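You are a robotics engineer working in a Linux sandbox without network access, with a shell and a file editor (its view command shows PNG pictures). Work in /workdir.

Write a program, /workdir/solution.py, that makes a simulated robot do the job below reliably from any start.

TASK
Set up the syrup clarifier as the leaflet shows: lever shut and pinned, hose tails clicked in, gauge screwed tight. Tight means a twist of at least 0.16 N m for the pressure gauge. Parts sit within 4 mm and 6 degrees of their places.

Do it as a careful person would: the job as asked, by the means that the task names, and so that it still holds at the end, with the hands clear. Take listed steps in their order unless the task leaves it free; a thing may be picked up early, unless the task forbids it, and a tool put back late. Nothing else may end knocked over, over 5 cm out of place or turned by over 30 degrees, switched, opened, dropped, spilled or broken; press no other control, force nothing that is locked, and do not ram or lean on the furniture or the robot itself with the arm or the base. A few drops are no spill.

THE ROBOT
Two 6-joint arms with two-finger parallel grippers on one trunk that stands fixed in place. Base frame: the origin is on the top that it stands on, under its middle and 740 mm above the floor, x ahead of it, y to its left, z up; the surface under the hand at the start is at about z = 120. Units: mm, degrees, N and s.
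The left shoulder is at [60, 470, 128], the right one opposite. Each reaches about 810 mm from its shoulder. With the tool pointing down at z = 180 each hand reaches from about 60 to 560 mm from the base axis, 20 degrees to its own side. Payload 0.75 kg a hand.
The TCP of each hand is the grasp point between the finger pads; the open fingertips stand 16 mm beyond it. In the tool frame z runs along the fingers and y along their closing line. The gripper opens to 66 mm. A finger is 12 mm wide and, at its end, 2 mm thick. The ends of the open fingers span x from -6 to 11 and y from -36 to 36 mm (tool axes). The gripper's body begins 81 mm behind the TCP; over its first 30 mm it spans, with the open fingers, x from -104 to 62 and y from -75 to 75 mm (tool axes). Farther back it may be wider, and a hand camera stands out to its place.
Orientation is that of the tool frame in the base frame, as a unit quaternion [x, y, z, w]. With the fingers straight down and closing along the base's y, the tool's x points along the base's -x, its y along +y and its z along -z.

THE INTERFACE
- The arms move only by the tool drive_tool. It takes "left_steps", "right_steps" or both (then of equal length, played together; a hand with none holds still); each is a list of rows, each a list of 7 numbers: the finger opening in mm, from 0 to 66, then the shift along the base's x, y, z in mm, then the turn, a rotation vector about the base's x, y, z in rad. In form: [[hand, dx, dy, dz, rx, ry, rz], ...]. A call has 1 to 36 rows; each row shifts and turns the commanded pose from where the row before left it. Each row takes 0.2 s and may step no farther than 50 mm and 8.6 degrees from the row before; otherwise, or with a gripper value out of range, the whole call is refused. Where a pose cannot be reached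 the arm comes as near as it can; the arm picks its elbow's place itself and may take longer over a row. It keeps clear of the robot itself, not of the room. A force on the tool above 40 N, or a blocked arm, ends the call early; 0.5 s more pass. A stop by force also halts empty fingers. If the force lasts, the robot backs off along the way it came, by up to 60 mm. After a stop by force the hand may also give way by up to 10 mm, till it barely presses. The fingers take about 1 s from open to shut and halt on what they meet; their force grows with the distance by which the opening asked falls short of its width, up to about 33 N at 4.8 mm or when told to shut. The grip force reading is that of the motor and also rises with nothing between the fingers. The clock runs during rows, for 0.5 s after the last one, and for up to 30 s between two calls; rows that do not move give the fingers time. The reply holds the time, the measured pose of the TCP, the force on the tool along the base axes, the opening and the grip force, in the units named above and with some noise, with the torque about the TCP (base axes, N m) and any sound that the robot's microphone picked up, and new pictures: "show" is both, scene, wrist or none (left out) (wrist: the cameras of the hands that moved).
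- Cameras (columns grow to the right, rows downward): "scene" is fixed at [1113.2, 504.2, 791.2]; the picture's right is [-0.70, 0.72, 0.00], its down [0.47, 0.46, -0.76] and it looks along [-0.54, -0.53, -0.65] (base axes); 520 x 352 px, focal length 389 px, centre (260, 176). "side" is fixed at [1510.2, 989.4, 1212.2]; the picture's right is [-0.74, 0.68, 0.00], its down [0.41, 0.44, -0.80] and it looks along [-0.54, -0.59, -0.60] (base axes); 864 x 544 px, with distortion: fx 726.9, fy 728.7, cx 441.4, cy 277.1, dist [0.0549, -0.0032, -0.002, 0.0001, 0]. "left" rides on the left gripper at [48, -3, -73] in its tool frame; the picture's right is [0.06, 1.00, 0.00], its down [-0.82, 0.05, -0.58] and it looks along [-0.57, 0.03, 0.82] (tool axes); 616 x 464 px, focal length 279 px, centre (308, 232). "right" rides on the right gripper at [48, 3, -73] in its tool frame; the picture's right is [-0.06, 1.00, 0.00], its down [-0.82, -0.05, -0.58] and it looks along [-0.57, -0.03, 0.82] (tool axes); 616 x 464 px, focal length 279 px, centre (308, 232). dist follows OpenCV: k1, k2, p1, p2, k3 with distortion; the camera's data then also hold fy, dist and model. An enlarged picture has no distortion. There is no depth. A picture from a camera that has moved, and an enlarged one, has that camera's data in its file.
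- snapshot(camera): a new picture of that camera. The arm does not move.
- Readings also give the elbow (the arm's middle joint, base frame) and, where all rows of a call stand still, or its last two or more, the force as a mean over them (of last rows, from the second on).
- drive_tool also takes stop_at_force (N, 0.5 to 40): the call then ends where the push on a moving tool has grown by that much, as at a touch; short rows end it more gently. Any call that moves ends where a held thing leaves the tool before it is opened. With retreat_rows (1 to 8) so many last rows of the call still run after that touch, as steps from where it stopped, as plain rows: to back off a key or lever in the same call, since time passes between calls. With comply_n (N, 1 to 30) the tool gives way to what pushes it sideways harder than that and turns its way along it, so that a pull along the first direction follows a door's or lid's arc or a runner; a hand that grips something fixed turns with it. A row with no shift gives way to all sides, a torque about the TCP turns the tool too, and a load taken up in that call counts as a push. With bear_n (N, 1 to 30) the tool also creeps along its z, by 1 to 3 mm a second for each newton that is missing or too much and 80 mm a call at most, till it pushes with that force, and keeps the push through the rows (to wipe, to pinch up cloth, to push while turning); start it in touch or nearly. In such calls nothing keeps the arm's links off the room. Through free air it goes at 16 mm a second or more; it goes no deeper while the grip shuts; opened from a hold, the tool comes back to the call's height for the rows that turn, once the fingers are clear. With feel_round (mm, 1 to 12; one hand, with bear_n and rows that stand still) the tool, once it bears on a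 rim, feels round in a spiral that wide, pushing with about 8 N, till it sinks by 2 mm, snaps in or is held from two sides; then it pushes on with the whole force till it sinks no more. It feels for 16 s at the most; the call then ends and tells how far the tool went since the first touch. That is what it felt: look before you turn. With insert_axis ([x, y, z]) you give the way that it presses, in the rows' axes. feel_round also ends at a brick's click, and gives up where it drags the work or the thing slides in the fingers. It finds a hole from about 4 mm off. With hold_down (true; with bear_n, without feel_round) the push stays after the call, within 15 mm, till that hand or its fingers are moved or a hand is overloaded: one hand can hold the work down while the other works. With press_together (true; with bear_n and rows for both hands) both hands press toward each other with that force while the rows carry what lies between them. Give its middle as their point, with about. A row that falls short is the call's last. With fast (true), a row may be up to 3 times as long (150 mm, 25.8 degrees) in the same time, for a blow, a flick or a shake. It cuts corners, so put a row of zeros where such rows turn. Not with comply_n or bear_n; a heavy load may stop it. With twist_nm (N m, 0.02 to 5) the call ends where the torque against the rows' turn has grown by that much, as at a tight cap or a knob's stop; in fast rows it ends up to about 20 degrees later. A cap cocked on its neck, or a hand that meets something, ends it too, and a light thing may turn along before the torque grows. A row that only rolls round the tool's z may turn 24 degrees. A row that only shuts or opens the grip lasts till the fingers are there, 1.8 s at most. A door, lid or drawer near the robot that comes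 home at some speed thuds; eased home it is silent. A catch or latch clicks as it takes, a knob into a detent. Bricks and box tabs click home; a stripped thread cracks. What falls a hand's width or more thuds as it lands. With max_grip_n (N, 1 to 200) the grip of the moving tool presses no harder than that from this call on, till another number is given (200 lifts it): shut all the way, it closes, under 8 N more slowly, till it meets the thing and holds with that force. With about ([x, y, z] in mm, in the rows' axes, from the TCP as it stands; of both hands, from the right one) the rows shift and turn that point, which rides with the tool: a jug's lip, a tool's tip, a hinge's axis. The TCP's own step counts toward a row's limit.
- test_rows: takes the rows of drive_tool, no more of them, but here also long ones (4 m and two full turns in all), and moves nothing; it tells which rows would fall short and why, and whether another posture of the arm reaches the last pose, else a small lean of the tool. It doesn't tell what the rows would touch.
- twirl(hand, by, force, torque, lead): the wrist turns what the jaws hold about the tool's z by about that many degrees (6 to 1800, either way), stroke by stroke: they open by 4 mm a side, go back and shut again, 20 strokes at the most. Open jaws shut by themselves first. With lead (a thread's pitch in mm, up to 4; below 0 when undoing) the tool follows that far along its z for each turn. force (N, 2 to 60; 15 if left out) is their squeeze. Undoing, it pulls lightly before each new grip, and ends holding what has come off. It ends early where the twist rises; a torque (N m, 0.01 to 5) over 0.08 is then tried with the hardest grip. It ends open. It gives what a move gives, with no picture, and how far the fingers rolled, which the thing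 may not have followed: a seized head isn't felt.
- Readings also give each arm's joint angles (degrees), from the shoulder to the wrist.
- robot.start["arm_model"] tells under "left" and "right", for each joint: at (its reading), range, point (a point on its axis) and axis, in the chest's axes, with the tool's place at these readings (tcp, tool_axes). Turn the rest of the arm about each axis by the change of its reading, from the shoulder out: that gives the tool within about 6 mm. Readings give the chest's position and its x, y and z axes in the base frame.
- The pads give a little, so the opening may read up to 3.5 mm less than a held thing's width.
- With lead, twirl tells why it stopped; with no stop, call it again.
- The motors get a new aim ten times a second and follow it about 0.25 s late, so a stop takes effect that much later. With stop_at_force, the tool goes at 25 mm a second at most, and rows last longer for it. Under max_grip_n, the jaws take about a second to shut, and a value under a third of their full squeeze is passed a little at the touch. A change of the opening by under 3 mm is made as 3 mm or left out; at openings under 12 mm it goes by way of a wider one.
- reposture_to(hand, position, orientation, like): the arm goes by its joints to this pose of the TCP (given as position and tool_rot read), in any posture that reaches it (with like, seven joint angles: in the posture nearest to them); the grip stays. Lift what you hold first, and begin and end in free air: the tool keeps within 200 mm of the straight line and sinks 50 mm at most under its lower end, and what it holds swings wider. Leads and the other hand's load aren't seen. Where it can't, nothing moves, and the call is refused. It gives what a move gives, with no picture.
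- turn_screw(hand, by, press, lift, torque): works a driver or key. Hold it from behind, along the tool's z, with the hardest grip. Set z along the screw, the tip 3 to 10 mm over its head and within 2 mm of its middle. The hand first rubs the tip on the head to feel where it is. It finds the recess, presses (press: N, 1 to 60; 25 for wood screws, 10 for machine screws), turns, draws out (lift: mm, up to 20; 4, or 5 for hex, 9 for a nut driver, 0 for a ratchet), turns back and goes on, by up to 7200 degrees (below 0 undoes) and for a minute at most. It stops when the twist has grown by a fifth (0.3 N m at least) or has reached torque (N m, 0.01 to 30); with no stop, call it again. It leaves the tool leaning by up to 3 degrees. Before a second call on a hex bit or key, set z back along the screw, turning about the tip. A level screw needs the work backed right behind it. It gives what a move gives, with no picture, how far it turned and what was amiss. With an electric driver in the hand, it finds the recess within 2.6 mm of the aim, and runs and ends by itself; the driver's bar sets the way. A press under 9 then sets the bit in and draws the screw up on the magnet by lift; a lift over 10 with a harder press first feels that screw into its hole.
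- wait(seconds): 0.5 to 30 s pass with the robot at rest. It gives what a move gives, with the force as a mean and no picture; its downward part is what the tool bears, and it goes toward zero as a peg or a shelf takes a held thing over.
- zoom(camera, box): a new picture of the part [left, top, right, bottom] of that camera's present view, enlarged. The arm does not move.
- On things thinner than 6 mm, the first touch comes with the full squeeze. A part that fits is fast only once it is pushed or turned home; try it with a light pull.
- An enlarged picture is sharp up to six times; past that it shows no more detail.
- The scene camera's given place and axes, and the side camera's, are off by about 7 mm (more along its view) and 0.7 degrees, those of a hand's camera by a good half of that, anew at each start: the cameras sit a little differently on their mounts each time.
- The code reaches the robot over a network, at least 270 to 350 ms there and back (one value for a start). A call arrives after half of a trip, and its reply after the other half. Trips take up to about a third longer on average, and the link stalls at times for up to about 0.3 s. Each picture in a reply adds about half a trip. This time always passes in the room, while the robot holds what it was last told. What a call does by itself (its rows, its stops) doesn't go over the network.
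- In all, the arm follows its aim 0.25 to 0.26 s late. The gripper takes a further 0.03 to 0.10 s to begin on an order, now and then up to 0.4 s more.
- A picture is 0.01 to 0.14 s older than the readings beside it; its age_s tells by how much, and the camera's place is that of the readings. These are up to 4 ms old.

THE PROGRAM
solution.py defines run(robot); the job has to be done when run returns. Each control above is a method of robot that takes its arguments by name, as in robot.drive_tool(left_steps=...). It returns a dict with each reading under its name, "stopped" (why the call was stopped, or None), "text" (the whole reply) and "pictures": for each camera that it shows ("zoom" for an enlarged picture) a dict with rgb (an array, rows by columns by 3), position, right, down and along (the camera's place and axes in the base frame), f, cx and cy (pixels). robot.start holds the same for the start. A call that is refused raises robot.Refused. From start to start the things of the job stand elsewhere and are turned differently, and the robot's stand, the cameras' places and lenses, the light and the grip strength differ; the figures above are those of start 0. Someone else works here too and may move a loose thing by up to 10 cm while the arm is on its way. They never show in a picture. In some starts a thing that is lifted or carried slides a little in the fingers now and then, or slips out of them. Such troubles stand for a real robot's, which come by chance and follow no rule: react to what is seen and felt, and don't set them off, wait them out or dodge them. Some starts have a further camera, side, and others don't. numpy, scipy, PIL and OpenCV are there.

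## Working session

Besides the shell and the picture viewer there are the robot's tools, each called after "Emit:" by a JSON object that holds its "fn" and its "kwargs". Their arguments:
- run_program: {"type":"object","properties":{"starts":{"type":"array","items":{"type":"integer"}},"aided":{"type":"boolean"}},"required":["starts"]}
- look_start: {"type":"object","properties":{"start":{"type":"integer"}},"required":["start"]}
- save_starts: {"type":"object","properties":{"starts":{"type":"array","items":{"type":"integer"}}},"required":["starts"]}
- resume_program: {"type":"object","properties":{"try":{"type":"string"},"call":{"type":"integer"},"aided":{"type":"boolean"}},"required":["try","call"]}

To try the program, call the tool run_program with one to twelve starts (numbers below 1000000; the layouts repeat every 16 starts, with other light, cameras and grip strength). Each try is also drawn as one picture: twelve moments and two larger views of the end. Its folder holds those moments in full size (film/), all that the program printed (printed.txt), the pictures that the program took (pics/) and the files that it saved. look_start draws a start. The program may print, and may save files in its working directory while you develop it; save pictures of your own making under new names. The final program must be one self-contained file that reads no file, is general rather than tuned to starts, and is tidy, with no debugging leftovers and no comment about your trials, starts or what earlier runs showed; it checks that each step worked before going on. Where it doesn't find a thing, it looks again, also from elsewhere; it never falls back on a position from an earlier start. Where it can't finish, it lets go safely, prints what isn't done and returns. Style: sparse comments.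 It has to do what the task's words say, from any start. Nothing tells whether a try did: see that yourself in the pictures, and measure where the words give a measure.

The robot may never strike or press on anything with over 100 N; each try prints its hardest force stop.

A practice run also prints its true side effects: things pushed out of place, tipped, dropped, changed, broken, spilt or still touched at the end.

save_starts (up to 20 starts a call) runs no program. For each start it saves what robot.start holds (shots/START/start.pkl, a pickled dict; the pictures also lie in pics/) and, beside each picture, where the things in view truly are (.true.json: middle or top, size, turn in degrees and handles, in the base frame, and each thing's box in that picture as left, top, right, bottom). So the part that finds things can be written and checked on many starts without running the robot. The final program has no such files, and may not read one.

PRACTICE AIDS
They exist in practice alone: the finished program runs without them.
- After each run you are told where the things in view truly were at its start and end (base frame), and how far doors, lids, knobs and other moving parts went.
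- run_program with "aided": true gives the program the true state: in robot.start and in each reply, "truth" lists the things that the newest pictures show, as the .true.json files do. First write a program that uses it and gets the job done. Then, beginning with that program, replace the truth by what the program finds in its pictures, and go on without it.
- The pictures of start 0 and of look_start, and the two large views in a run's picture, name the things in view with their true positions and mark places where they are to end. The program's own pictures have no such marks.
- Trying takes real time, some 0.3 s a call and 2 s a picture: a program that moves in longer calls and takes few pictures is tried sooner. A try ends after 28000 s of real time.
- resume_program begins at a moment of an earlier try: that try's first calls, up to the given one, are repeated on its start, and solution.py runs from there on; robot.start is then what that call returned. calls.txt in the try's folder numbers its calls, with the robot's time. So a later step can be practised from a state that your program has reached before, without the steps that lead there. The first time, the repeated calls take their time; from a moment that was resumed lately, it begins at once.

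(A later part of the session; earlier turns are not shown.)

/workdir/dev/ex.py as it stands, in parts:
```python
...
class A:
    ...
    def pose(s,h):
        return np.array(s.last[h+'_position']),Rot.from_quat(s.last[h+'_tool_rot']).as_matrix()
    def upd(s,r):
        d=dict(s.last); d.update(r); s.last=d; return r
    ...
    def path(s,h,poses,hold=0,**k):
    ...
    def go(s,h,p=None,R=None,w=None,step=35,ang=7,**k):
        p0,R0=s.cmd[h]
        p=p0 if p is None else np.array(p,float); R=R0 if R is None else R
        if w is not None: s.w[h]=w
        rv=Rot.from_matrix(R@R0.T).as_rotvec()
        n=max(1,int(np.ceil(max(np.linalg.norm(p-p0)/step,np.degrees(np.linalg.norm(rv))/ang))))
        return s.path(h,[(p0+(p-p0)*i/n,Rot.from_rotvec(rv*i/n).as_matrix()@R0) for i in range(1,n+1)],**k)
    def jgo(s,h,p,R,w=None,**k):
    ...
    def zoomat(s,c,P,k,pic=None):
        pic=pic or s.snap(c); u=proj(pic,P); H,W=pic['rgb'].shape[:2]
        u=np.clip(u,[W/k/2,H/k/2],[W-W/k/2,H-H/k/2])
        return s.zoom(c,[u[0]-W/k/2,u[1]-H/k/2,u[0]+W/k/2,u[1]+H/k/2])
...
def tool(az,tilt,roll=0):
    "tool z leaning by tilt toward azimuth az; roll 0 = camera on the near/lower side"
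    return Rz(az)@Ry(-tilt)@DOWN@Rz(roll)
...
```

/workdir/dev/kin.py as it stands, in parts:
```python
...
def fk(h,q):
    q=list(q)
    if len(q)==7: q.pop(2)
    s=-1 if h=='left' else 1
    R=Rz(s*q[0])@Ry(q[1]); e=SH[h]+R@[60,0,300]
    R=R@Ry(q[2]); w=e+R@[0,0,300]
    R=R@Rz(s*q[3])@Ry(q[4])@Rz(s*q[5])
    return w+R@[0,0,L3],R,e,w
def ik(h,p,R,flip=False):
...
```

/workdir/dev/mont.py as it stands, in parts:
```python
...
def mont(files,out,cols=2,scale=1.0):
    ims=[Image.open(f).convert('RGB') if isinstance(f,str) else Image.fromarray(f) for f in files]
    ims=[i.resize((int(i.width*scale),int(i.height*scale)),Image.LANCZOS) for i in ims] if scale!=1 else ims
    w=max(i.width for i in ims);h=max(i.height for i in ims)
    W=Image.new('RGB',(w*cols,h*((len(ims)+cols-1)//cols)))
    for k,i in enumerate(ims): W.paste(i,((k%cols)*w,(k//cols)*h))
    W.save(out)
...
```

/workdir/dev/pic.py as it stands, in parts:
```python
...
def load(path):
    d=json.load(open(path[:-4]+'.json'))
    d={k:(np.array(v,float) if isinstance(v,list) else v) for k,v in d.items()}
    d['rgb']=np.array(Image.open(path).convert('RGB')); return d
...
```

View /workdir/start0/pics/000_side.png

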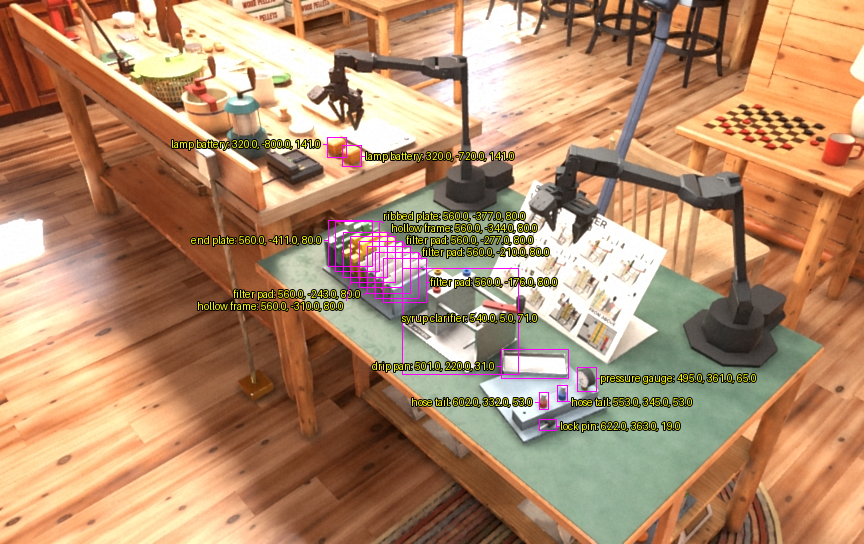

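```bash
cd /workdir; cat dev/t3.py dev/t4.py dev/t1.py dev/pic.py dev/mont.py; cat solution.py; ls runs; ls runs/*/pics | wc -l
```

```text
from t1 import *; from kin import *
import pickle
np.set_printoptions(suppress=True,linewidth=200,precision=1)
PRESS.update(bz=5.2, bx0=-94.8, by0=-100.1, hx0=-31.9, hy=68.0, hz=129.4, sx=-16.4, sy=50.3, sr=10.5, sh=5.1, px=-68.5, pr=9.5, ph=5.5, pz=139.7, qx=-86.1, qy=16.5, qz0=103.5, qz1=129.3, wx0=134.8, wx1=142.3, wy=68.1, wz=117.2, ry0=54.3, ry1=61.7, rz0=94.5, rz1=107.0, kx=94.3, ky0=-50.2, ky1=14.0, kz0=118.3, kz1=127.8, cx=104.7, hole=36.2, hr=3.7, lz0=131.3, lz1=139.0, lw=9.0, l0=-8.8, l1=88.6, la=30.0, nx=79.8, nr=11.2, nr0=9.1, nz=172.4, nzm=168, postr=5.0, camr=22.1, cama=-8.0, cz0=67.7, cz1=91.7, gx0=73.6, gx1=81.2, gy0=-49.3, gyb=54, gyb1=59, gz=11.2, gt=15.1, lx0=-90.4, lx1=-5.2, ly0=-95.4, ly1=-77.7, nr1=7)
RACK.update(bx=150.0, by=78.5, bz=6, wx0=140.3, wx1=146.5, wy=65.8, wz=96.5, ry0=54.0, ry1=61.5, rz0=83.9, rz1=96.1, pitch=33.6, x0=118.8, ez0=96.4, ez1=109.0, pw=49.9, pz=119.0, tw=10.9, toff=29.0, ch=9.4, t0=2.0, t1=8.0, t2=5.0, t3=6.9)
if __name__=='__main__':
    log=pickle.load(open('runs/008_start0/log.pkl','rb'))
    Ms={'left':(Model(press(PRESS)),pose((540,5,0),Rz(90))@pose((-24,12.5,0))),'right':(Model(rack(RACK)),pose((560,-295,0),Rz(90)))}
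    out=[];V=[]
    for e in log:
        if e['tag']!='pose': continue
        h=e['h'];p=e['pic'];m,W=Ms[h]
        T=coarse(p,m,inv(campose(p))@W,M[h]); T,q=refine(p,m,T,M[h]); 
        C=W@inv(T); Tr=pose(e['r'][h+'_position'],Rot.from_quat(e['r'][h+'_tool_rot']).as_matrix())
        mount=inv(Tr)@campose(p); Tt=C@inv(mount); E=untwist(inv(Tr)@Tt)*[1,1,1,57.3,57.3,57.3]
        print(h[0],q.round(2),np.delete(e['r'][h+'_joint angles'],2).round(),E,(Tt[:3,3]-Tr[:3,3]))
        out.append((h,q,np.delete(e['r'][h+'_joint angles'],2),Tr,C,mount))
        if h=='right': V.append(dict(p=p,T=T,mask=M[h]))
        else: p.pop('img')
    pickle.dump(out,open('dev/cal.pkl','wb'))
    from ba import bundle
    d=bundle(rack,RACK,[k for k in RACK if k not in ('tz','ey','foot','ew','hw','hz1')],V[:12],rs=(5,4,3,3,2,2))
    mont([e['pic']['rgb'] for e in log if e['tag']=='finger' and e['h']=='left'][::2]+[e['pic']['rgb'] for e in log if e['tag']=='finger' and e['h']=='right'][::2],'pics/m.png',3)
from geo import *; from kin import *
import pickle
from scipy.optimize import least_squares
np.set_printoptions(suppress=True,linewidth=200,precision=2)
out=pickle.load(open('dev/cal.pkl','rb'))
def F(h,q): return pose(*fk(h,q)[:2])
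def grav(h,q):
    p,R,e,w=fk(h,q); m=p-R[:,2]*110; s=SH[h]; a=np.radians(q[0]*(-1 if h=='left' else 1)); rad=np.array([np.cos(a),np.sin(a),0])
    ax=lambda i:Rot.from_matrix(fk(h,q+np.eye(6)[i]*.01)[1]@R.T).as_rotvec()/np.radians(.01)
    g=np.array([0,0,-1.])
    t=lambda i,o,L:sum(ax(i)@np.cross(x-o,g)*k for x,k in L)/300
    return np.array([0,t(1,s,[((s+e)/2,.8),((e+w)/2,.9),(m,1)]),t(2,e,[((e+w)/2,.9),(m,1)]),t(3,w,[(m,3)]),t(4,w,[(m,3)]),0])
for h in SH:
    D=[o for o in out if o[0]==h]
    for useg in (0,1):
        def res(x,pri=True):
            r=[]
            for _,_,q,Tr,C,mount in D:
                q=ik(h,Tr[:3,3],Tr[:3,:3])[0]
                T=F(h,q+x[:6]+useg*grav(h,q)*x[15:21]); W=pose([540+x[12],x[13],0],Rz(x[14]))@pose([-540,0,0])
                r.append(untwist(inv(T)@W@C@inv(mount@twist(x[6:12]/[1,1,1,57.3,57.3,57.3])))*[1,1,1,57.3,57.3,57.3])
            r=np.array(r)
            return np.r_[(r*[1,1,1,4,4,4]).ravel(),x/np.r_[[3]*6,[4]*3,[.4]*3,[1,1,.3],[2]*6]*.4] if pri else r
        s=least_squares(res,np.zeros(21)); r=res(s.x,False)
        print(h,'dq',s.x[:6],'mount',s.x[6:12],'obj',s.x[12:15],'g',s.x[15:]); print('  rms',r.std(0),'max',np.abs(r).max(0))
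    print(D[0][5].round(3)); print(D[5][5].round(3))
from pic import *; from models0 import *; from mont import mont
import glob
D='runs/007_start0/pics/'
def fmask(h):
    ims=np.array([load(f)['rgb'].max(2) for f in glob.glob(D+'*_%s.png'%h)])
    m=(np.sort(ims,0)[-2]<100).astype(np.uint8); m=cv2.morphologyEx(m,cv2.MORPH_OPEN,np.ones((5,5)))
    return cv2.dilate(m,np.ones((9,9)))>0
M={h:fmask(h) for h in ('left','right')}
def maskfor(p,h):
    k=279.2/p['f']; A=np.array([[k,0,308-p['cx']*k],[0,k,232-p['cy']*k]])
    return cv2.warpAffine(M[h].astype(np.uint8),A,(616,464),flags=cv2.INTER_NEAREST|cv2.WARP_INVERSE_MAP)>0
if __name__=='__main__':
    m=Model(press(PRESS)); print(len(m.pts)); out=[]
    for f in ('003_left','007_left','053_right','057_right'):
        p=load(D+f+'.png'); mask=maskfor(p,f[4:])
        T0=inv(campose(p))@pose((540,5,0),Rz(90))
        T=coarse(p,m,T0,mask); T,q=refine(p,m,T,mask); print(f,q,untwist(T@inv(T0))*[1,1,1,57,57,57])
        out.append(draw(p,[(m,T)],mask,k=2)[:700,200:1000])
    mont(out,'pics/m.png',2)
import numpy as np, json
from PIL import Image
def load(path):
    d=json.load(open(path[:-4]+'.json'))
    d={k:(np.array(v,float) if isinstance(v,list) else v) for k,v in d.items()}
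    d['rgb']=np.array(Image.open(path).convert('RGB')); return d
def ray(p,u,v): return p['along']+p['right']*(u-p['cx'])/p['f']+p['down']*(v-p['cy'])/p['f']
def atz(p,u,v,z):
    r=ray(p,u,v); return p['position']+r*(z-p['position'][2])/r[2]
def height(p,top,bot,z0):
    B=atz(p,*bot,z0); r=ray(p,*top); t=((B-p['position'])[:2]@r[:2])/(r[:2]@r[:2]); return (p['position']+t*r)[2]
import sys
from PIL import Image
def mont(files,out,cols=2,scale=1.0):
    ims=[Image.open(f).convert('RGB') if isinstance(f,str) else Image.fromarray(f) for f in files]
    ims=[i.resize((int(i.width*scale),int(i.height*scale)),Image.LANCZOS) for i in ims] if scale!=1 else ims
    w=max(i.width for i in ims);h=max(i.height for i in ims)
    W=Image.new('RGB',(w*cols,h*((len(ims)+cols-1)//cols)))
    for k,i in enumerate(ims): W.paste(i,((k%cols)*w,(k//cols)*h))
    W.save(out)
if __name__=='__main__':
    mont(sys.argv[4:],sys.argv[1],int(sys.argv[2]),float(sys.argv[3]))
import sys; sys.path.insert(0,'/workdir/dev')
from ex import *
def run(robot):
    a=A(robot); log=[]
    rs=np.random.RandomState(1)
    def rec(h,tag):
        pic=a.snap(h); log.append(dict(h=h,tag=tag,pic=pic,r={k:v for k,v in a.last.items() if k.startswith(h)},cmd=a.cmd[h]))
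    for h,y in (('left',470),('right',-400)):
        a.jgo(h,[300,y,200],tool(0,0))
        for w in (66,44,22,10,0):
            a.go(h,w=w,hold=4); rec(h,'finger')
        a.go(h,w=66)
    for h,c in (('right',[560,-300,80]),('left',[540,5,80])):
        a.jgo(h,[400,SH[h][1]*.6,280],tool(0,25))
        n=0
        while n<22:
            az=azi(h,c); R=tool(az+rs.uniform(-35,35),rs.uniform(0,55),rs.choice([0,0,90,-90,150,-150])+rs.uniform(-20,20))
            d=R@[-.45,0,.89]; p=np.array(c)+rs.uniform(-30,30,3)-d*rs.uniform(170,240)-R@CAM[h][0]
            q,dd=ik(h,p,R)
            low=min((p+R@v)[2] for v in ([0,36,16],[0,-36,16],[-104,75,-81],[-104,-75,-81],[62,75,-81],[62,-75,-81],[0,0,-200]))
            if dd>590 or abs(q[5])>165 or q[4]>118 or q[4]<20 or low<(205 if h=='left' else 175) or (p[0]<420 and h=='left'): continue
            n+=1
            a.jgo(h,p+[0,0,0],R,hold=1); rec(h,'pose')
        a.jgo(h,[350,SH[h][1],280],tool(0,25))
    pickle.dump(log,open('log.pkl','wb'))
002_start3
003_start3
004_start3
005_start0
006_start0
007_start0
008_start0
301
```

```bash
cd /workdir; cat > solution.py <<'EOF'
import sys; sys.path.insert(0,'/workdir/dev')
from ex import *
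def run(robot):
    a=A(robot); h='right'
    def tr():
        r=robot.snapshot(camera='side')
        print([ (t['name'],t['centre'],t.get('yaw')) for t in r.get('truth',[]) if 'clarifier' in t['name']])
    a.jgo('left',[330,400,280],tool(0,0))
    R=tool(90,40,180) if abs(ik(h,[527,-80,120],tool(90,40,180))[0][5])<abs(ik(h,[527,-80,120],tool(90,40,0))[0][5]) else tool(90,40,0)
    R=tool(90,40,0)
    a.jgo(h,[420,-400,280],tool(0,10))
    p=np.array([527.5,-72,120])
    a.jgo(h,p-R[:,2]*90,R,hold=2,show='wrist')
    a.go(h,p,step=15,hold=2,show='wrist')
    a.go(h,w=0,hold=6,show='both'); tr()
    for i in range(4):
        p=p+[-20,0,0]
        a.go(h,p,step=5,hold=2); tr()
    for i in range(3):
        p=p+[-10,20,0]
        a.go(h,p,step=5,hold=2); tr()
    a.go(h,w=66,hold=6,show='both')
    a.go(h,p-R[:,2]*90+[0,0,30]); tr()
EOF
```

```text
(no output)
```

Emit:
{"fn": "run_program", "kwargs": {"starts": [0], "aided": true}}

```text
start 0: the program ran to its end; ended at 41 s after 23 calls; force stops 0; side effects: none; picture: runs/009_start0/film.png
truly, at the start (base frame, mm): syrup clarifier middle [540.0, 5.0, 71.0], turned 90.0 degrees; filter pad middle [560.0, -176.0, 80.0], turned 90.0 degrees; hollow frame middle [560.0, -344.0, 80.0], turned 90.0 degrees; filter pad middle [560.0, -210.0, 80.0], turned 90.0 degrees; ribbed plate middle [560.0, -377.0, 80.0], turned 90.0 degrees; filter pad middle [560.0, -243.0, 80.0], turned 90.0 degrees; hollow frame middle [560.0, -310.0, 80.0], turned 90.0 degrees; filter pad middle [560.0, -277.0, 80.0], turned 90.0 degrees; end plate middle [560.0, -411.0, 80.0], turned 90.0 degrees; drip pan middle [501.0, 220.0, 31.0], turned 44.0 degrees; lock pin middle [622.0, 363.0, 19.0], turned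 -98.0 degrees; hose tail middle [602.0, 332.0, 53.0], turned 75.0 degrees; hose tail middle [553.0, 345.0, 53.0], turned 75.0 degrees; pressure gauge middle [495.0, 361.0, 65.0], turned 75.0 degrees; lamp battery middle [320.0, -720.0, 141.0], turned 94.0 degrees; lamp battery middle [320.0, -800.0, 141.0], turned 97.0 degrees
truly, at the end (base frame, mm): syrup clarifier middle [481.0, 14.0, 71.0], turned 69.0 degrees; filter pad middle [558.0, -180.0, 80.0], turned 90.0 degrees; hollow frame middle [559.0, -347.0, 80.0], turned 90.0 degrees; filter pad middle [558.0, -213.0, 80.0], turned 90.0 degrees; ribbed plate middle [560.0, -380.0, 80.0], turned 90.0 degrees; filter pad middle [559.0, -247.0, 80.0], turned 90.0 degrees; hollow frame middle [559.0, -313.0, 80.0], turned 90.0 degrees; filter pad middle [559.0, -280.0, 80.0], turned 90.0 degrees; end plate middle [560.0, -414.0, 80.0], turned 90.0 degrees; drip pan middle [501.0, 220.0, 31.0], turned 44.0 degrees; lock pin middle [622.0, 363.0, 19.0], turned -98.0 degrees; hose tail middle [602.0, 332.0, 53.0], turned 75.0 degrees; hose tail middle [553.0, 345.0, 53.0], turned 75.0 degrees; pressure gauge middle [495.0, 361.0, 65.0], turned 75.0 degrees; cam lever middle [499.0, 115.0, 103.0], turned to 0.0 degrees (shut 0.0, open 120.0); clarifier leaflet middle [251.0, 121.0, 133.0], turned 87.0 degrees
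truly, parts that move: cam lever turns from 0 (shut) to 120 (open) degrees: 0 at the start, 0 to 0 on the way, 0 at the end
] [0.03, -0.01, -0.05] w 35.7 33.0 q [29.5, 37.6, 0.0, 64.3, 39.2, 60.0, -72.6] None
[('syrup clarifier', [536.0, 1.0, 71.0], 88.0), ('clarifier plate rack', [560.0, -295.0, 48.0], 90.0)]
 right t 19.8 [510.4 -90.7 114.5] err [ 22.9 -18.7  -5.5] [ 0.7 -0.  -4.4] F [18.7, 7.7, 0.5] [0.03, -0.04, -0.29] w 35.7 32.8 q [29.5, 33.9, 0.0, 71.1, 40.2, 56.8, -73.4] None
[('syrup clarifier', [529.0, -7.0, 71.0], 84.0), ('clarifier plate rack', [560.0, -295.0, 48.0], 90.0)]
 right t 22.3 [496.7 -97.3 114. ] err [ 29.2 -25.3  -6. ] [ 0.5  0.5 -5.8] F [22.0, 8.1, 0.1] [0.0, 0.42, 0.06] w 36.0 32.5 q [29.8, 30.5, 0.0, 77.0, 40.9, 54.3, -73.5] None
[('syrup clarifier', [520.0, -13.0, 71.0], 81.0), ('clarifier plate rack', [560.0, -295.0, 48.0], 90.0)]
 right t 24.8 [480.7 -99.  113.5] err [ 33.2 -27.   -6.5] [ 0.5 -0.1 -6. ] F [22.6, 7.2, -0.5] [0.03, 0.1, -0.19] w 36.0 33.1 q [30.7, 27.5, 0.0, 82.2, 41.6, 51.5, -74.5] None
[('syrup clarifier', [506.0, -15.0, 71.0], 79.0), ('clarifier plate rack', [559.0, -298.0, 48.0], 90.0)]
 right t 27.4 [480.2 -98.5 113.5] err [ 42.7 -46.5  -6.5] [-0.7 -0.3 -6.4] F [4.4, -12.5, 0.1] [0.08, 0.08, 0.02] w 36.0 32.9 q [31.2, 27.4, 0.0, 81.9, 39.6, 51.4, -72.6] None
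[('syrup clarifier', [506.0, -15.0, 71.0], 79.0), ('clarifier plate rack', [559.0, -298.0, 48.0], 90.0)]
 right t 29.7 [478.1 -93.  112.2] err [0. 0. 0.] [0. 0. 0.] F [6.0, 7.1, 0.5] [-0.23, 0.23, 0.0] w 35.4 30.7 q [32.1, 27.5, 0.0, 81.6, 38.6, 50.8, -70.0] stopped in row 6 (right hand): the arm was blocked; the commanded pose is now the measured one
[('syrup clarifier', [504.0, -11.0, 71.0], 79.0), ('clarifier plate rack', [559.0, -298.0, 48.0], 90.0)]
 right t 35.6 [455.6 -54.5 111.5] err [ 38.1 -42.5  -8.5] [-1.7  0.9 -5.9] F [-2.7, -14.2, 0.0] [-0.03, 0.09, -0.39] w 34.5 27.9 q [38.9, 27.4, 0.0, 81.3, 31.8, 45.6, -55.0] None
[('syrup clarifier', [489.0, 18.0, 71.0], 72.0), ('clarifier leaflet', [251.0, 121.0, 133.0], 87.0)]
 right t 38.7 [443.  -40.9 113.4] err [ 25.5 -28.9  -6.6] [-1.4  0.8 -4. ] F [-2.5, -12.4, -4.1] [-0.03, 0.07, -0.45] w 66.1 0.0 q [40.7, 27.4, 0.0, 81.0, 32.0, 45.7, -55.0] None
 right t 40.8 [431.4 -59.4 117.9] err [0. 0. 0.] [0. 0. 0.] F [3.3, 2.5, 1.0] [-0.08, 0.0, 0.02] w 66.1 0.1 q [39.2, 27.0, 0.0, 78.9, 30.3, 55.6, -54.6] stopped in row 4 (right hand): the arm was blocked (hand on something outside); the commanded pose is now the measured one
[('syrup clarifier', [481.0, 14.0, 71.0], 69.0), ('clarifier leaflet', [251.0, 121.0, 133.0], 87.0)]
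```

View /workdir/runs/009_start0/film.png

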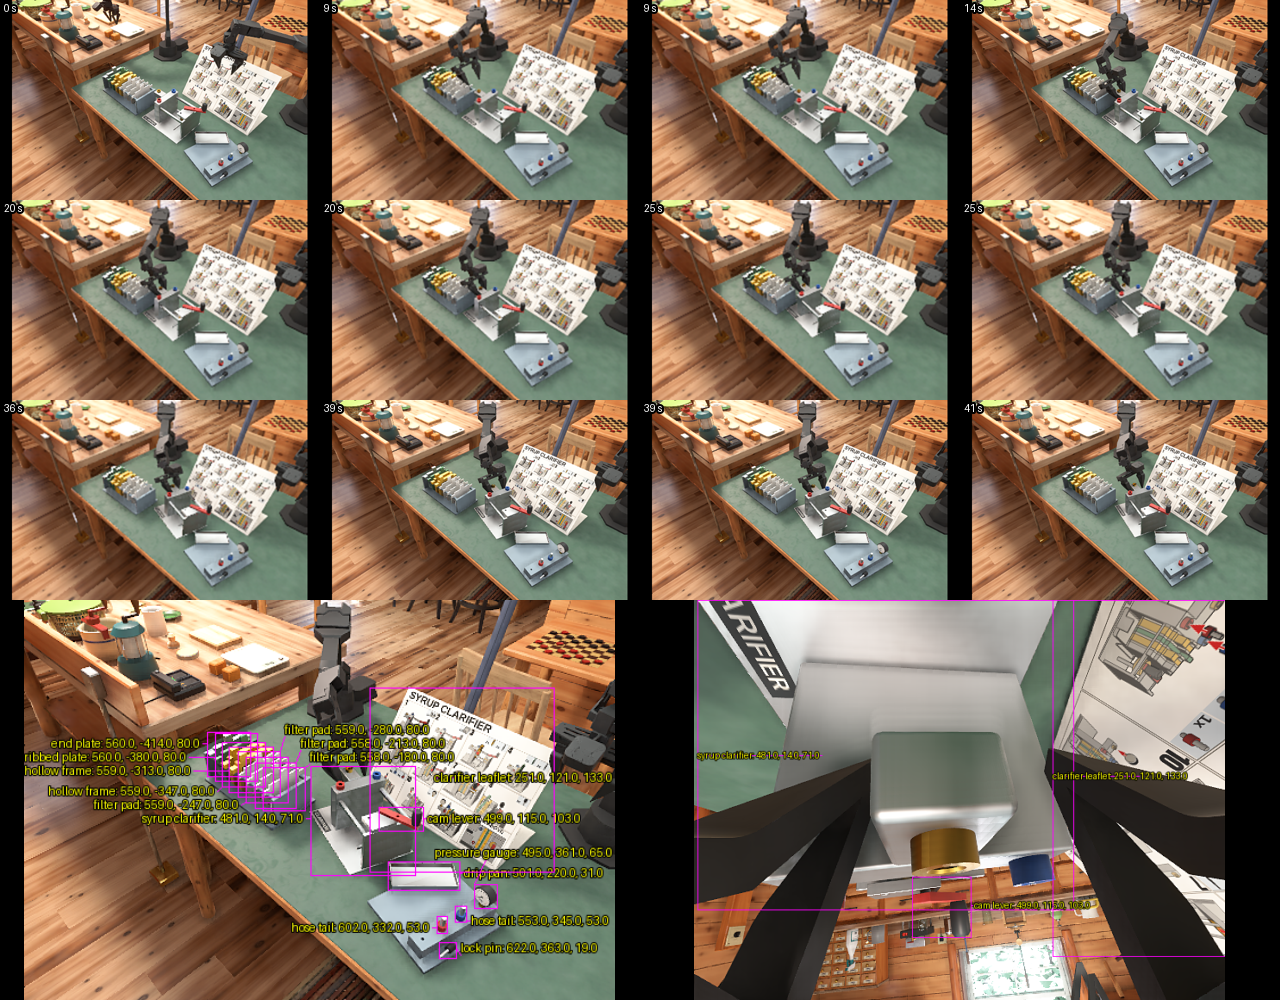

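```bash
cd /workdir; head -14 runs/009_start0/printed.txt; ls runs/009_start0/pics
```

```text
jgo [330 400 280] [ 15. -15.  96.  -0.  99.  15.] 449
 left t 2.3 [330.4 401.  282.9] err [0.4 1.  2.9] [-0.5  0.3  0.2] F [4.8, 0.3, 3.3] [0.04, 0.08, 0.04] w 66.1 0.1 q [13.9, -14.2, 0.0, 94.8, 0.6, 99.7, 14.2] None
jgo [ 420 -400  280] [12. -5. 86. -2. 89. 12.] 482
 right t 5.0 [ 420.9 -399.7  275.8] err [ 0.9  0.3 -4.2] [-0.9  0.7  0.1] F [5.1, 1.4, 2.6] [0.0, 0.08, 0.02] w 66.1 0.0 q [12.6, -3.8, 0.0, 85.9, -2.9, 89.1, 12.2] None
jgo [ 528. -130.  189.] [ 24.  33.  58.  38.  74. -72.] 556
 right t 9.0 [ 526.1 -131.5  186.2] err [-1.4 -1.6 -2.7] [ 0.   0.6 -0.7] F [-6.4, -3.6, -1.5] [0.0, 0.03, 0.01] w 66.1 0.0 q [24.3, 32.5, 0.0, 59.4, 37.7, 73.2, -71.3] None
 right t 11.7 [524.7 -76.5 115.7] err [-2.8 -4.5 -4.3] [-0.3  0.5 -0.5] F [-6.4, -3.4, -0.1] [-0.05, 0.03, 0.06] w 66.1 0.0 q [29.7, 40.4, 0.0, 58.9, 38.1, 64.2, -71.7] None
 right t 14.5 [529.4 -79.  116.1] err [ 1.9 -7.  -3.9] [-0.2  0.2 -1. ] F [-5.3, -4.2, -0.4] [0.1, -0.33, -0.28] w 35.7 33.4 q [29.4, 40.5, 0.0, 58.6, 38.0, 63.9, -71.7] None
[('syrup clarifier', [540.0, 5.0, 71.0], 90.0), ('clarifier plate rack', [560.0, -295.0, 48.0], 90.0)]
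 right t 17.3 [523.5 -82.7 115.4] err [ 16.  -10.7  -4.6] [ 0.6 -0.3 -2.9] F [17.9, 9.0, 1.0] [0.03, -0.01, -0.05] w 35.7 33.0 q [29.5, 37.6, 0.0, 64.3, 39.2, 60.0, -72.6] None
[('syrup clarifier', [536.0, 1.0, 71.0], 88.0), ('clarifier plate rack', [560.0, -295.0, 48.0], 90.0)]
 right t 19.8 [510.4 -90.7 114.5] err [ 22.9 -18.7  -5.5] [ 0.7 -0.  -4.4] F [18.7, 7.7, 0.5] [0.03, -0.04, -0.29] w 35.7 32.8 q [29.5, 33.9, 0.0, 71.1, 40.2, 56.8, -73.4] None
[('syrup clarifier', [529.0, -7.0, 71.0], 84.0), ('clarifier plate rack', [560.0, -295.0, 48.0], 90.0)]
 right t 22.3 [496.7 -97.3 114. ] err [ 29.2 -25.3  -6. ] [ 0.5  0.5 -5.8] F [22.0, 8.1, 0.1] [0.0, 0.42, 0.06] w 36.0 32.5 q [29.8, 30.5, 0.0, 77.0, 40.9, 54.3, -73.5] None
000_left.json
000_left.png
000_right.json
000_right.png
000_scene.json
000_scene.png
000_side.json
000_side.png
003_right.json
003_right.png
005_right.json
005_right.png
006_right.json
006_right.png
006_scene.json
006_scene.png
007_side.json
007_side.png
009_side.json
009_side.png
012_side.json
012_side.png
014_side.json
014_side.png
016_side.json
016_side.png
019_side.json
019_side.png
021_side.json
021_side.png
024_side.json
024_side.png
025_right.json
025_right.png
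025_scene.json
025_scene.png
027_side.json
027_side.png
```

```bash
cd /workdir
python3 - <<'EOF'
import json,glob,numpy as np
for s in range(16):
    T={}
    for f in sorted(glob.glob(f'shots/{s}/pics/*.true.json')):
        d=json.load(open(f))
        d=d if isinstance(d,list) else d.get('things',d)
        for t in d:
            if isinstance(t,dict): T.setdefault(t['name'],t)
    print(s,[(k[-12:],v.get('centre',v.get('top')),v.get('yaw')) for k,v in T.items() if any(w in k for w in('clarif','tray','pan'))], [k for k in T if not any(w in k for w in('clarif','tray','pan','pad','plate','frame','tail','gauge','pin','lever'))])
EOF
ls runs/00[56]*/pics | head -120 | tr '\n' ' '
```

```text
0 [('up clarifier', [540.0, 5.0, 71.0], 90.0), ('drip pan', [501.0, 220.0, 31.0], 44.0)] ['lamp battery']
1 [('up clarifier', [536.0, 46.0, 71.0], 168.0), ('drip pan', [537.0, 241.0, 31.0], -79.0)] ['lamp battery']
2 [('up clarifier', [497.0, 32.0, 71.0], -19.0), ('drip pan', [459.0, 250.0, 31.0], -81.0), ('fier leaflet', [225.0, -56.0, 133.0], 93.0), ('r plate rack', [480.0, -287.0, 48.0], 98.0)] []
3 [('up clarifier', [540.0, -102.0, 71.0], 85.0), ('drip pan', [650.0, 107.0, 31.0], 69.0)] ['lamp battery']
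4 [('up clarifier', [513.0, -52.0, 71.0], 94.0), ('drip pan', [506.0, 162.0, 31.0], -123.0)] ['lamp battery']
5 [('up clarifier', [468.0, 3.0, 71.0], 89.0), ('drip pan', [559.0, 229.0, 30.0], 72.0), ('fier leaflet', [199.0, 18.0, 133.0], 89.0)] []
6 [('up clarifier', [455.0, 23.0, 71.0], 68.0), ('drip pan', [451.0, 277.0, 31.0], -89.0), ('fier leaflet', [192.0, 3.0, 133.0], 83.0)] []
7 [('up clarifier', [517.0, -41.0, 71.0], 87.0), ('drip pan', [539.0, 157.0, 29.0], -88.0)] ['lamp battery']
8 [('up clarifier', [491.0, -41.0, 71.0], -93.0), ('drip pan', [638.0, 139.0, 29.0], -93.0)] ['lamp battery']
9 [('up clarifier', [534.0, -22.0, 71.0], -3.0), ('drip pan', [500.0, 199.0, 31.0], -123.0)] ['lamp battery']
10 [('up clarifier', [528.0, 4.0, 71.0], 166.0), ('drip pan', [545.0, 211.0, 31.0], 79.0)] ['lamp battery']
11 [('up clarifier', [518.0, -18.0, 71.0], -172.0), ('drip pan', [607.0, 174.0, 29.0], 91.0)] ['lamp battery']
12 [('up clarifier', [527.0, 21.0, 71.0], 76.0), ('drip pan', [514.0, 300.0, 31.0], 87.0)] ['lamp battery']
13 [('up clarifier', [541.0, 54.0, 71.0], 93.0), ('drip pan', [604.0, 236.0, 29.0], -96.0)] ['lamp battery']
14 [('up clarifier', [461.0, -36.0, 71.0], 103.0), ('drip pan', [505.0, 250.0, 31.0], 86.0)] ['lamp battery']
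15 [('up clarifier', [557.0, -43.0, 71.0], 24.0), ('drip pan', [645.0, 151.0, 30.0], -85.0)] ['lamp battery']
runs/005_start0/pics: 000_left.json 000_left.png 000_right.json 000_right.png 000_scene.json 000_scene.png 000_side.json 000_side.png 004_left.json 004_left.png 005_side.json 005_side.png  runs/006_start0/pics: 000_left.json 000_left.png 000_right.json 000_right.png 000_scene.json 000_scene.png 000_side.json 000_side.png 004_zoom.json 004_zoom.png 005_zoom.json 005_zoom.png 007_left.json 007_left.png 009_left.json 009_left.png 011_zoom.json 011_zoom.png 012_zoom.json 012_zoom.png 013_zoom.json 013_zoom.png 014_zoom.json 014_zoom.png 015_zoom.json 015_zoom.png 016_zoom.json 016_zoom.png 
```

```bash
cd /workdir; cat > dev/t7.py <<'EOF'
import pickle,cv2,numpy as np
from mont import mont
out=[]
for s in range(16):
    d=pickle.load(open(f'shots/{s}/start.pkl','rb')); p=d['pictures']['scene']
    X,Y=np.meshgrid(np.arange(50,850,2.),np.arange(-650,650,2.),indexing='ij')
    D=np.stack([X,Y,0*X],-1)-p['position']; z=D@p['along']
    u=(p['cx']-.5+p['f']*(D@p['right'])/z).astype(np.float32); v=(p['cy']-.5+p['f']*(D@p['down'])/z).astype(np.float32)
    im=cv2.remap(p['rgb'],u,v,cv2.INTER_CUBIC)
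    for x in range(100,850,100): cv2.line(im,(0,(x-50)//2),(8,(x-50)//2),(255,0,255)); cv2.putText(im,str(x),(10,(x-50)//2+4),0,.4,(255,0,255))
    cv2.putText(im,str(s),(600,30),0,.8,(255,0,255),2)
    out.append(im)
mont(out,'pics/m.png',4,.75)
EOF
python3 dev/t7.py && echo ok
```

```text
ok
```

View /workdir/pics/m.png

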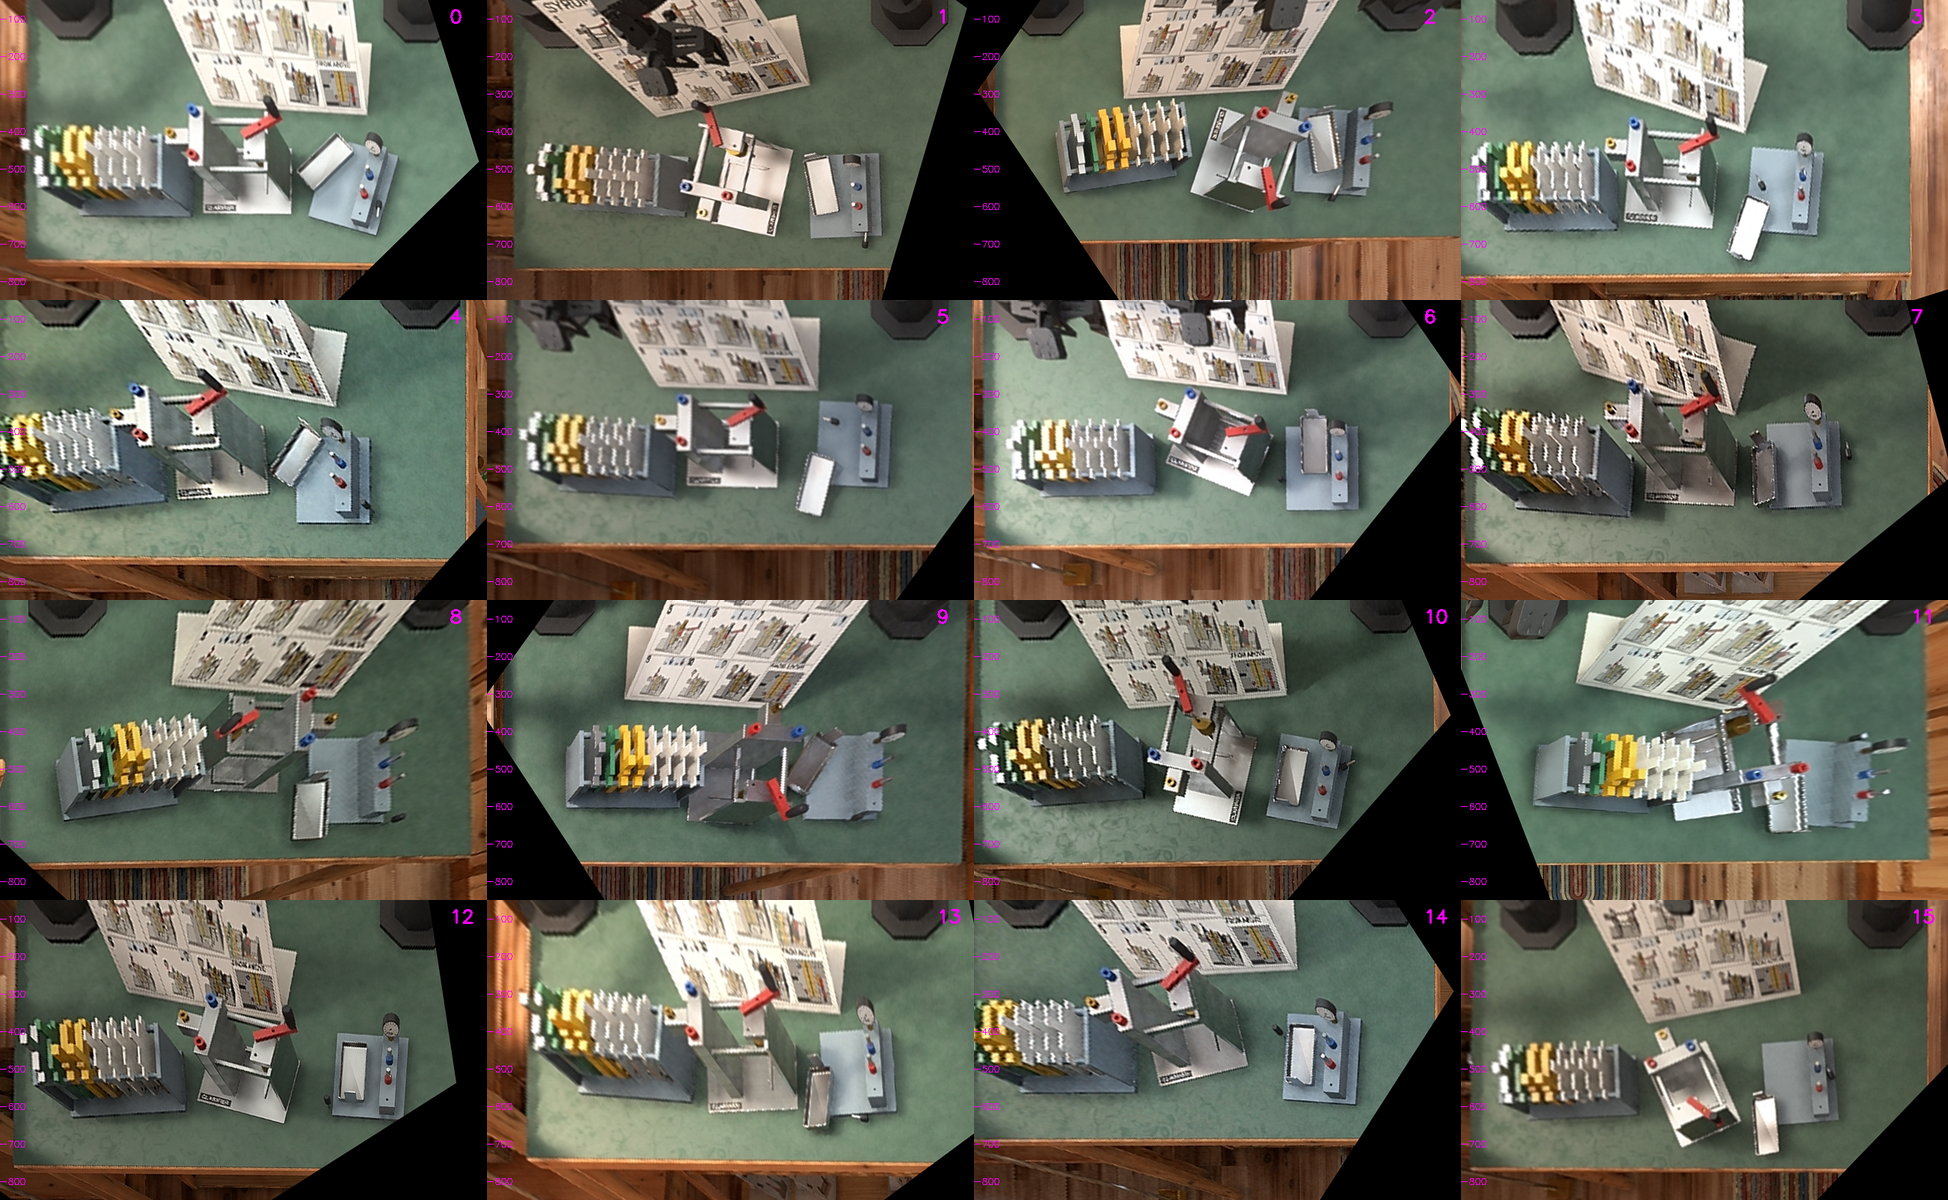

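```bash
cd /workdir
cat > solution.py <<'EOF'
import sys; sys.path.insert(0,'/workdir/dev')
from ex import *
def run(robot):
    a=A(robot); log=[]; pics=[]
    a.jgo('left',[330,400,300],tool(0,0))
    h='right'
    a.jgo(h,[400,-400,300],tool(0,20))
    p0=np.array([520,-60,260.]); R0=tool(20,40,170)
    a.jgo(h,p0,R0,hold=2)
    q0=ik(h,p0,R0)[0]
    seq=list(np.arange(0,2.1,.25))+list(np.arange(1.75,-2.1,-.25))+list(np.arange(-1.75,0.1,.25))+[0,0,3,0,-3,0]
    for s in seq:
        q=q0+s
        a.jgo(h,*fk(h,q)[:2])
        log.append((q,ik(h,*a.pose(h))[0],a.last[h+'_ft_force'],a.last[h+'_moment'],a.last['t']))
    for i in range(3):
        a.upd(robot.wait(seconds=1)); log.append((q,ik(h,*a.pose(h))[0],a.last[h+'_ft_force'],a.last[h+'_moment'],a.last['t']))
    P=np.array([420,-330,260.])
    for roll,w in ((45,0),(135,0),(135,66),(-45,20),(-135,20)):
        a.jgo(h,P,tool(0,0,roll),w=w,hold=4)
        z=a.zoomat('scene',P+[0,0,100],3.2); pics.append((z,a.pose(h),w,a.last[h+'_joint angles']))
    pickle.dump((log,pics),open('log.pkl','wb'))
EOF
```

```text
(no output)
```

Emit:
{"fn": "run_program", "kwargs": {"starts": [0]}}

```text
start 0: the program ran to its end; ended at 98 s after 61 calls; force stops 0; side effects: none; picture: runs/010_start0/film.png
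truly, at the start (base frame, mm): syrup clarifier middle [540.0, 5.0, 71.0], turned 90.0 degrees; filter pad middle [560.0, -176.0, 80.0], turned 90.0 degrees; hollow frame middle [560.0, -344.0, 80.0], turned 90.0 degrees; filter pad middle [560.0, -210.0, 80.0], turned 90.0 degrees; ribbed plate middle [560.0, -377.0, 80.0], turned 90.0 degrees; filter pad middle [560.0, -243.0, 80.0], turned 90.0 degrees; hollow frame middle [560.0, -310.0, 80.0], turned 90.0 degrees; filter pad middle [560.0, -277.0, 80.0], turned 90.0 degrees; end plate middle [560.0, -411.0, 80.0], turned 90.0 degrees; drip pan middle [501.0, 220.0, 31.0], turned 44.0 degrees; lock pin middle [622.0, 363.0, 19.0], turned -98.0 degrees; hose tail middle [602.0, 332.0, 53.0], turned 75.0 degrees; hose tail middle [553.0, 345.0, 53.0], turned 75.0 degrees; pressure gauge middle [495.0, 361.0, 65.0], turned 75.0 degrees; lamp battery middle [320.0, -720.0, 141.0], turned 94.0 degrees; lamp battery middle [320.0, -800.0, 141.0], turned 97.0 degrees
truly, at the end (base frame, mm): syrup clarifier middle [540.0, 5.0, 71.0], turned 90.0 degrees; filter pad middle [560.0, -176.0, 80.0], turned 90.0 degrees; hollow frame middle [560.0, -344.0, 80.0], turned 90.0 degrees; filter pad middle [560.0, -210.0, 80.0], turned 90.0 degrees; ribbed plate middle [560.0, -377.0, 80.0], turned 90.0 degrees; filter pad middle [560.0, -243.0, 80.0], turned 90.0 degrees; hollow frame middle [560.0, -310.0, 80.0], turned 90.0 degrees; filter pad middle [560.0, -277.0, 80.0], turned 90.0 degrees; end plate middle [560.0, -411.0, 80.0], turned 90.0 degrees; drip pan middle [501.0, 220.0, 31.0], turned 44.0 degrees; lock pin middle [622.0, 363.0, 19.0], turned -98.0 degrees; hose tail middle [602.0, 332.0, 53.0], turned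 75.0 degrees; hose tail middle [553.0, 345.0, 53.0], turned 75.0 degrees; pressure gauge middle [495.0, 361.0, 65.0], turned 75.0 degrees; clarifier plate rack middle [560.0, -295.0, 48.0], turned 90.0 degrees; clarifier leaflet middle [251.0, 121.0, 133.0], turned 87.0 degrees
truly, parts that move: cam lever turns from 0 (shut) to 120 (open) degrees: 0 at the start, 0 to 0 on the way, 0 at the end
r [ 0.7 -1.3 -2.5] [-0.7  1.7  0.3] F [-3.7, -5.2, -1.7] [0.02, -0.11, 0.0] w 66.1 0.1 q [46.7, 32.0, 0.0, 45.8, -17.4, 68.0, -162.1] None
jgo [520. -60. 260.] [  47.   31.   48.  -19.   66. -161.] 575
 right t 55.0 [520.7 -61.2 257.5] err [ 0.7 -1.2 -2.5] [-0.7  1.7  0.3] F [-4.4, -4.9, -1.9] [0.02, -0.09, 0.03] w 66.1 0.0 q [46.7, 32.0, 0.0, 45.7, -17.4, 68.0, -162.1] None
jgo [486. -39. 199.] [  50.   34.   51.  -16.   69. -158.] 570
 right t 56.3 [486.  -38.  199.7] err [0.4 0.7 0.5] [-0.1  0.9  0.4] F [0.7, 0.3, 2.2] [0.06, -0.12, -0.01] w 66.1 0.0 q [49.9, 34.6, 0.0, 49.3, -14.8, 70.0, -158.7] None
jgo [520. -60. 260.] [  47.   31.   48.  -19.   66. -161.] 575
 right t 57.5 [522.4 -55.7 234.7] err [  2.4   4.3 -25.3] [-2.2  3.5  0.3] F [0.6, 0.9, -2.1] [0.02, 0.06, -0.01] w 66.1 0.1 q [46.9, 34.6, 0.0, 44.8, -17.2, 68.7, -162.0] None
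jgo [548. -88. 324.] [  44.   28.   45.  -22.   63. -164.] 580
 right t 58.6 [551.9 -83.9 300.2] err [  4.4   4.3 -23.4] [-1.8  3.3  0. ] F [3.2, 3.9, 0.6] [-0.02, 0.1, -0.03] w 66.1 0.1 q [43.9, 31.4, 0.0, 41.8, -20.3, 65.7, -164.8] None
jgo [520. -60. 260.] [  47.   31.   48.  -19.   66. -161.] 575
 right t 60.0 [518.8 -59.1 259.3] err [-1.2  0.9 -0.7] [-0.7  1.2  0.5] F [1.6, 1.3, 2.4] [-0.09, 0.02, -0.03] w 66.1 0.1 q [47.1, 31.9, 0.0, 45.8, -17.7, 67.8, -162.0] None
jgo [ 420. -330.  260.] [21.  6. 77.  0. 98. 66.] 509
 right t 75.2 [ 421.9 -327.9  255.1] err [ 1.9  2.1 -4.9] [-1.8  1.1  0.6] F [5.8, 2.0, 1.1] [0.01, -0.12, 0.01] w 0.0 26.1 q [22.1, 7.2, 0.0, 75.8, -1.2, 98.6, 66.3] None
jgo [ 420. -330.  260.] [ 21.   6.  77.   0.  98. 156.] 509
 right t 80.4 [ 419.  -330.1  259.6] err [-1.  -0.1 -0.4] [-0.9  2.1  0.5] F [-3.4, -1.3, -1.4] [-0.02, 0.02, 0.0] w 0.0 26.1 q [21.3, 7.1, 0.0, 75.1, -0.1, 100.1, 155.7] None
jgo [ 420. -330.  260.] [ 21.   6.  77.   0.  98. 156.] 509
 right t 84.2 [ 419.8 -329.8  259.7] err [-0.2  0.2 -0.3] [-0.5  2.   0.1] F [0.1, 0.9, 0.2] [-0.02, 0.06, -0.01] w 65.8 0.1 q [21.2, 7.1, 0.0, 75.1, 0.2, 99.9, 156.0] None
jgo [ 420. -330.  260.] [ 21.   6.  77.   0.  98. -24.] 509
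 right t 91.9 [ 421.8 -328.7  254.9] err [ 1.8  1.3 -5.1] [-0.6  0.2 -0.1] F [5.4, 3.4, 3.1] [-0.09, 0.05, -0.01] w 20.3 0.0 q [21.6, 6.3, 0.0, 77.0, -0.5, 97.2, -23.5] None
jgo [ 420. -330.  260.] [  21.    6.   77.    0.   98. -114.] 509
 right t 97.0 [ 419.2 -329.5  255.8] err [-0.8  0.5 -4.2] [ 0.6  1.4 -0.2] F [-2.2, 0.1, -2.1] [-0.05, -0.11, -0.01] w 20.3 0.1 q [20.9, 6.2, 0.0, 77.0, 1.0, 97.9, -113.9] None
```

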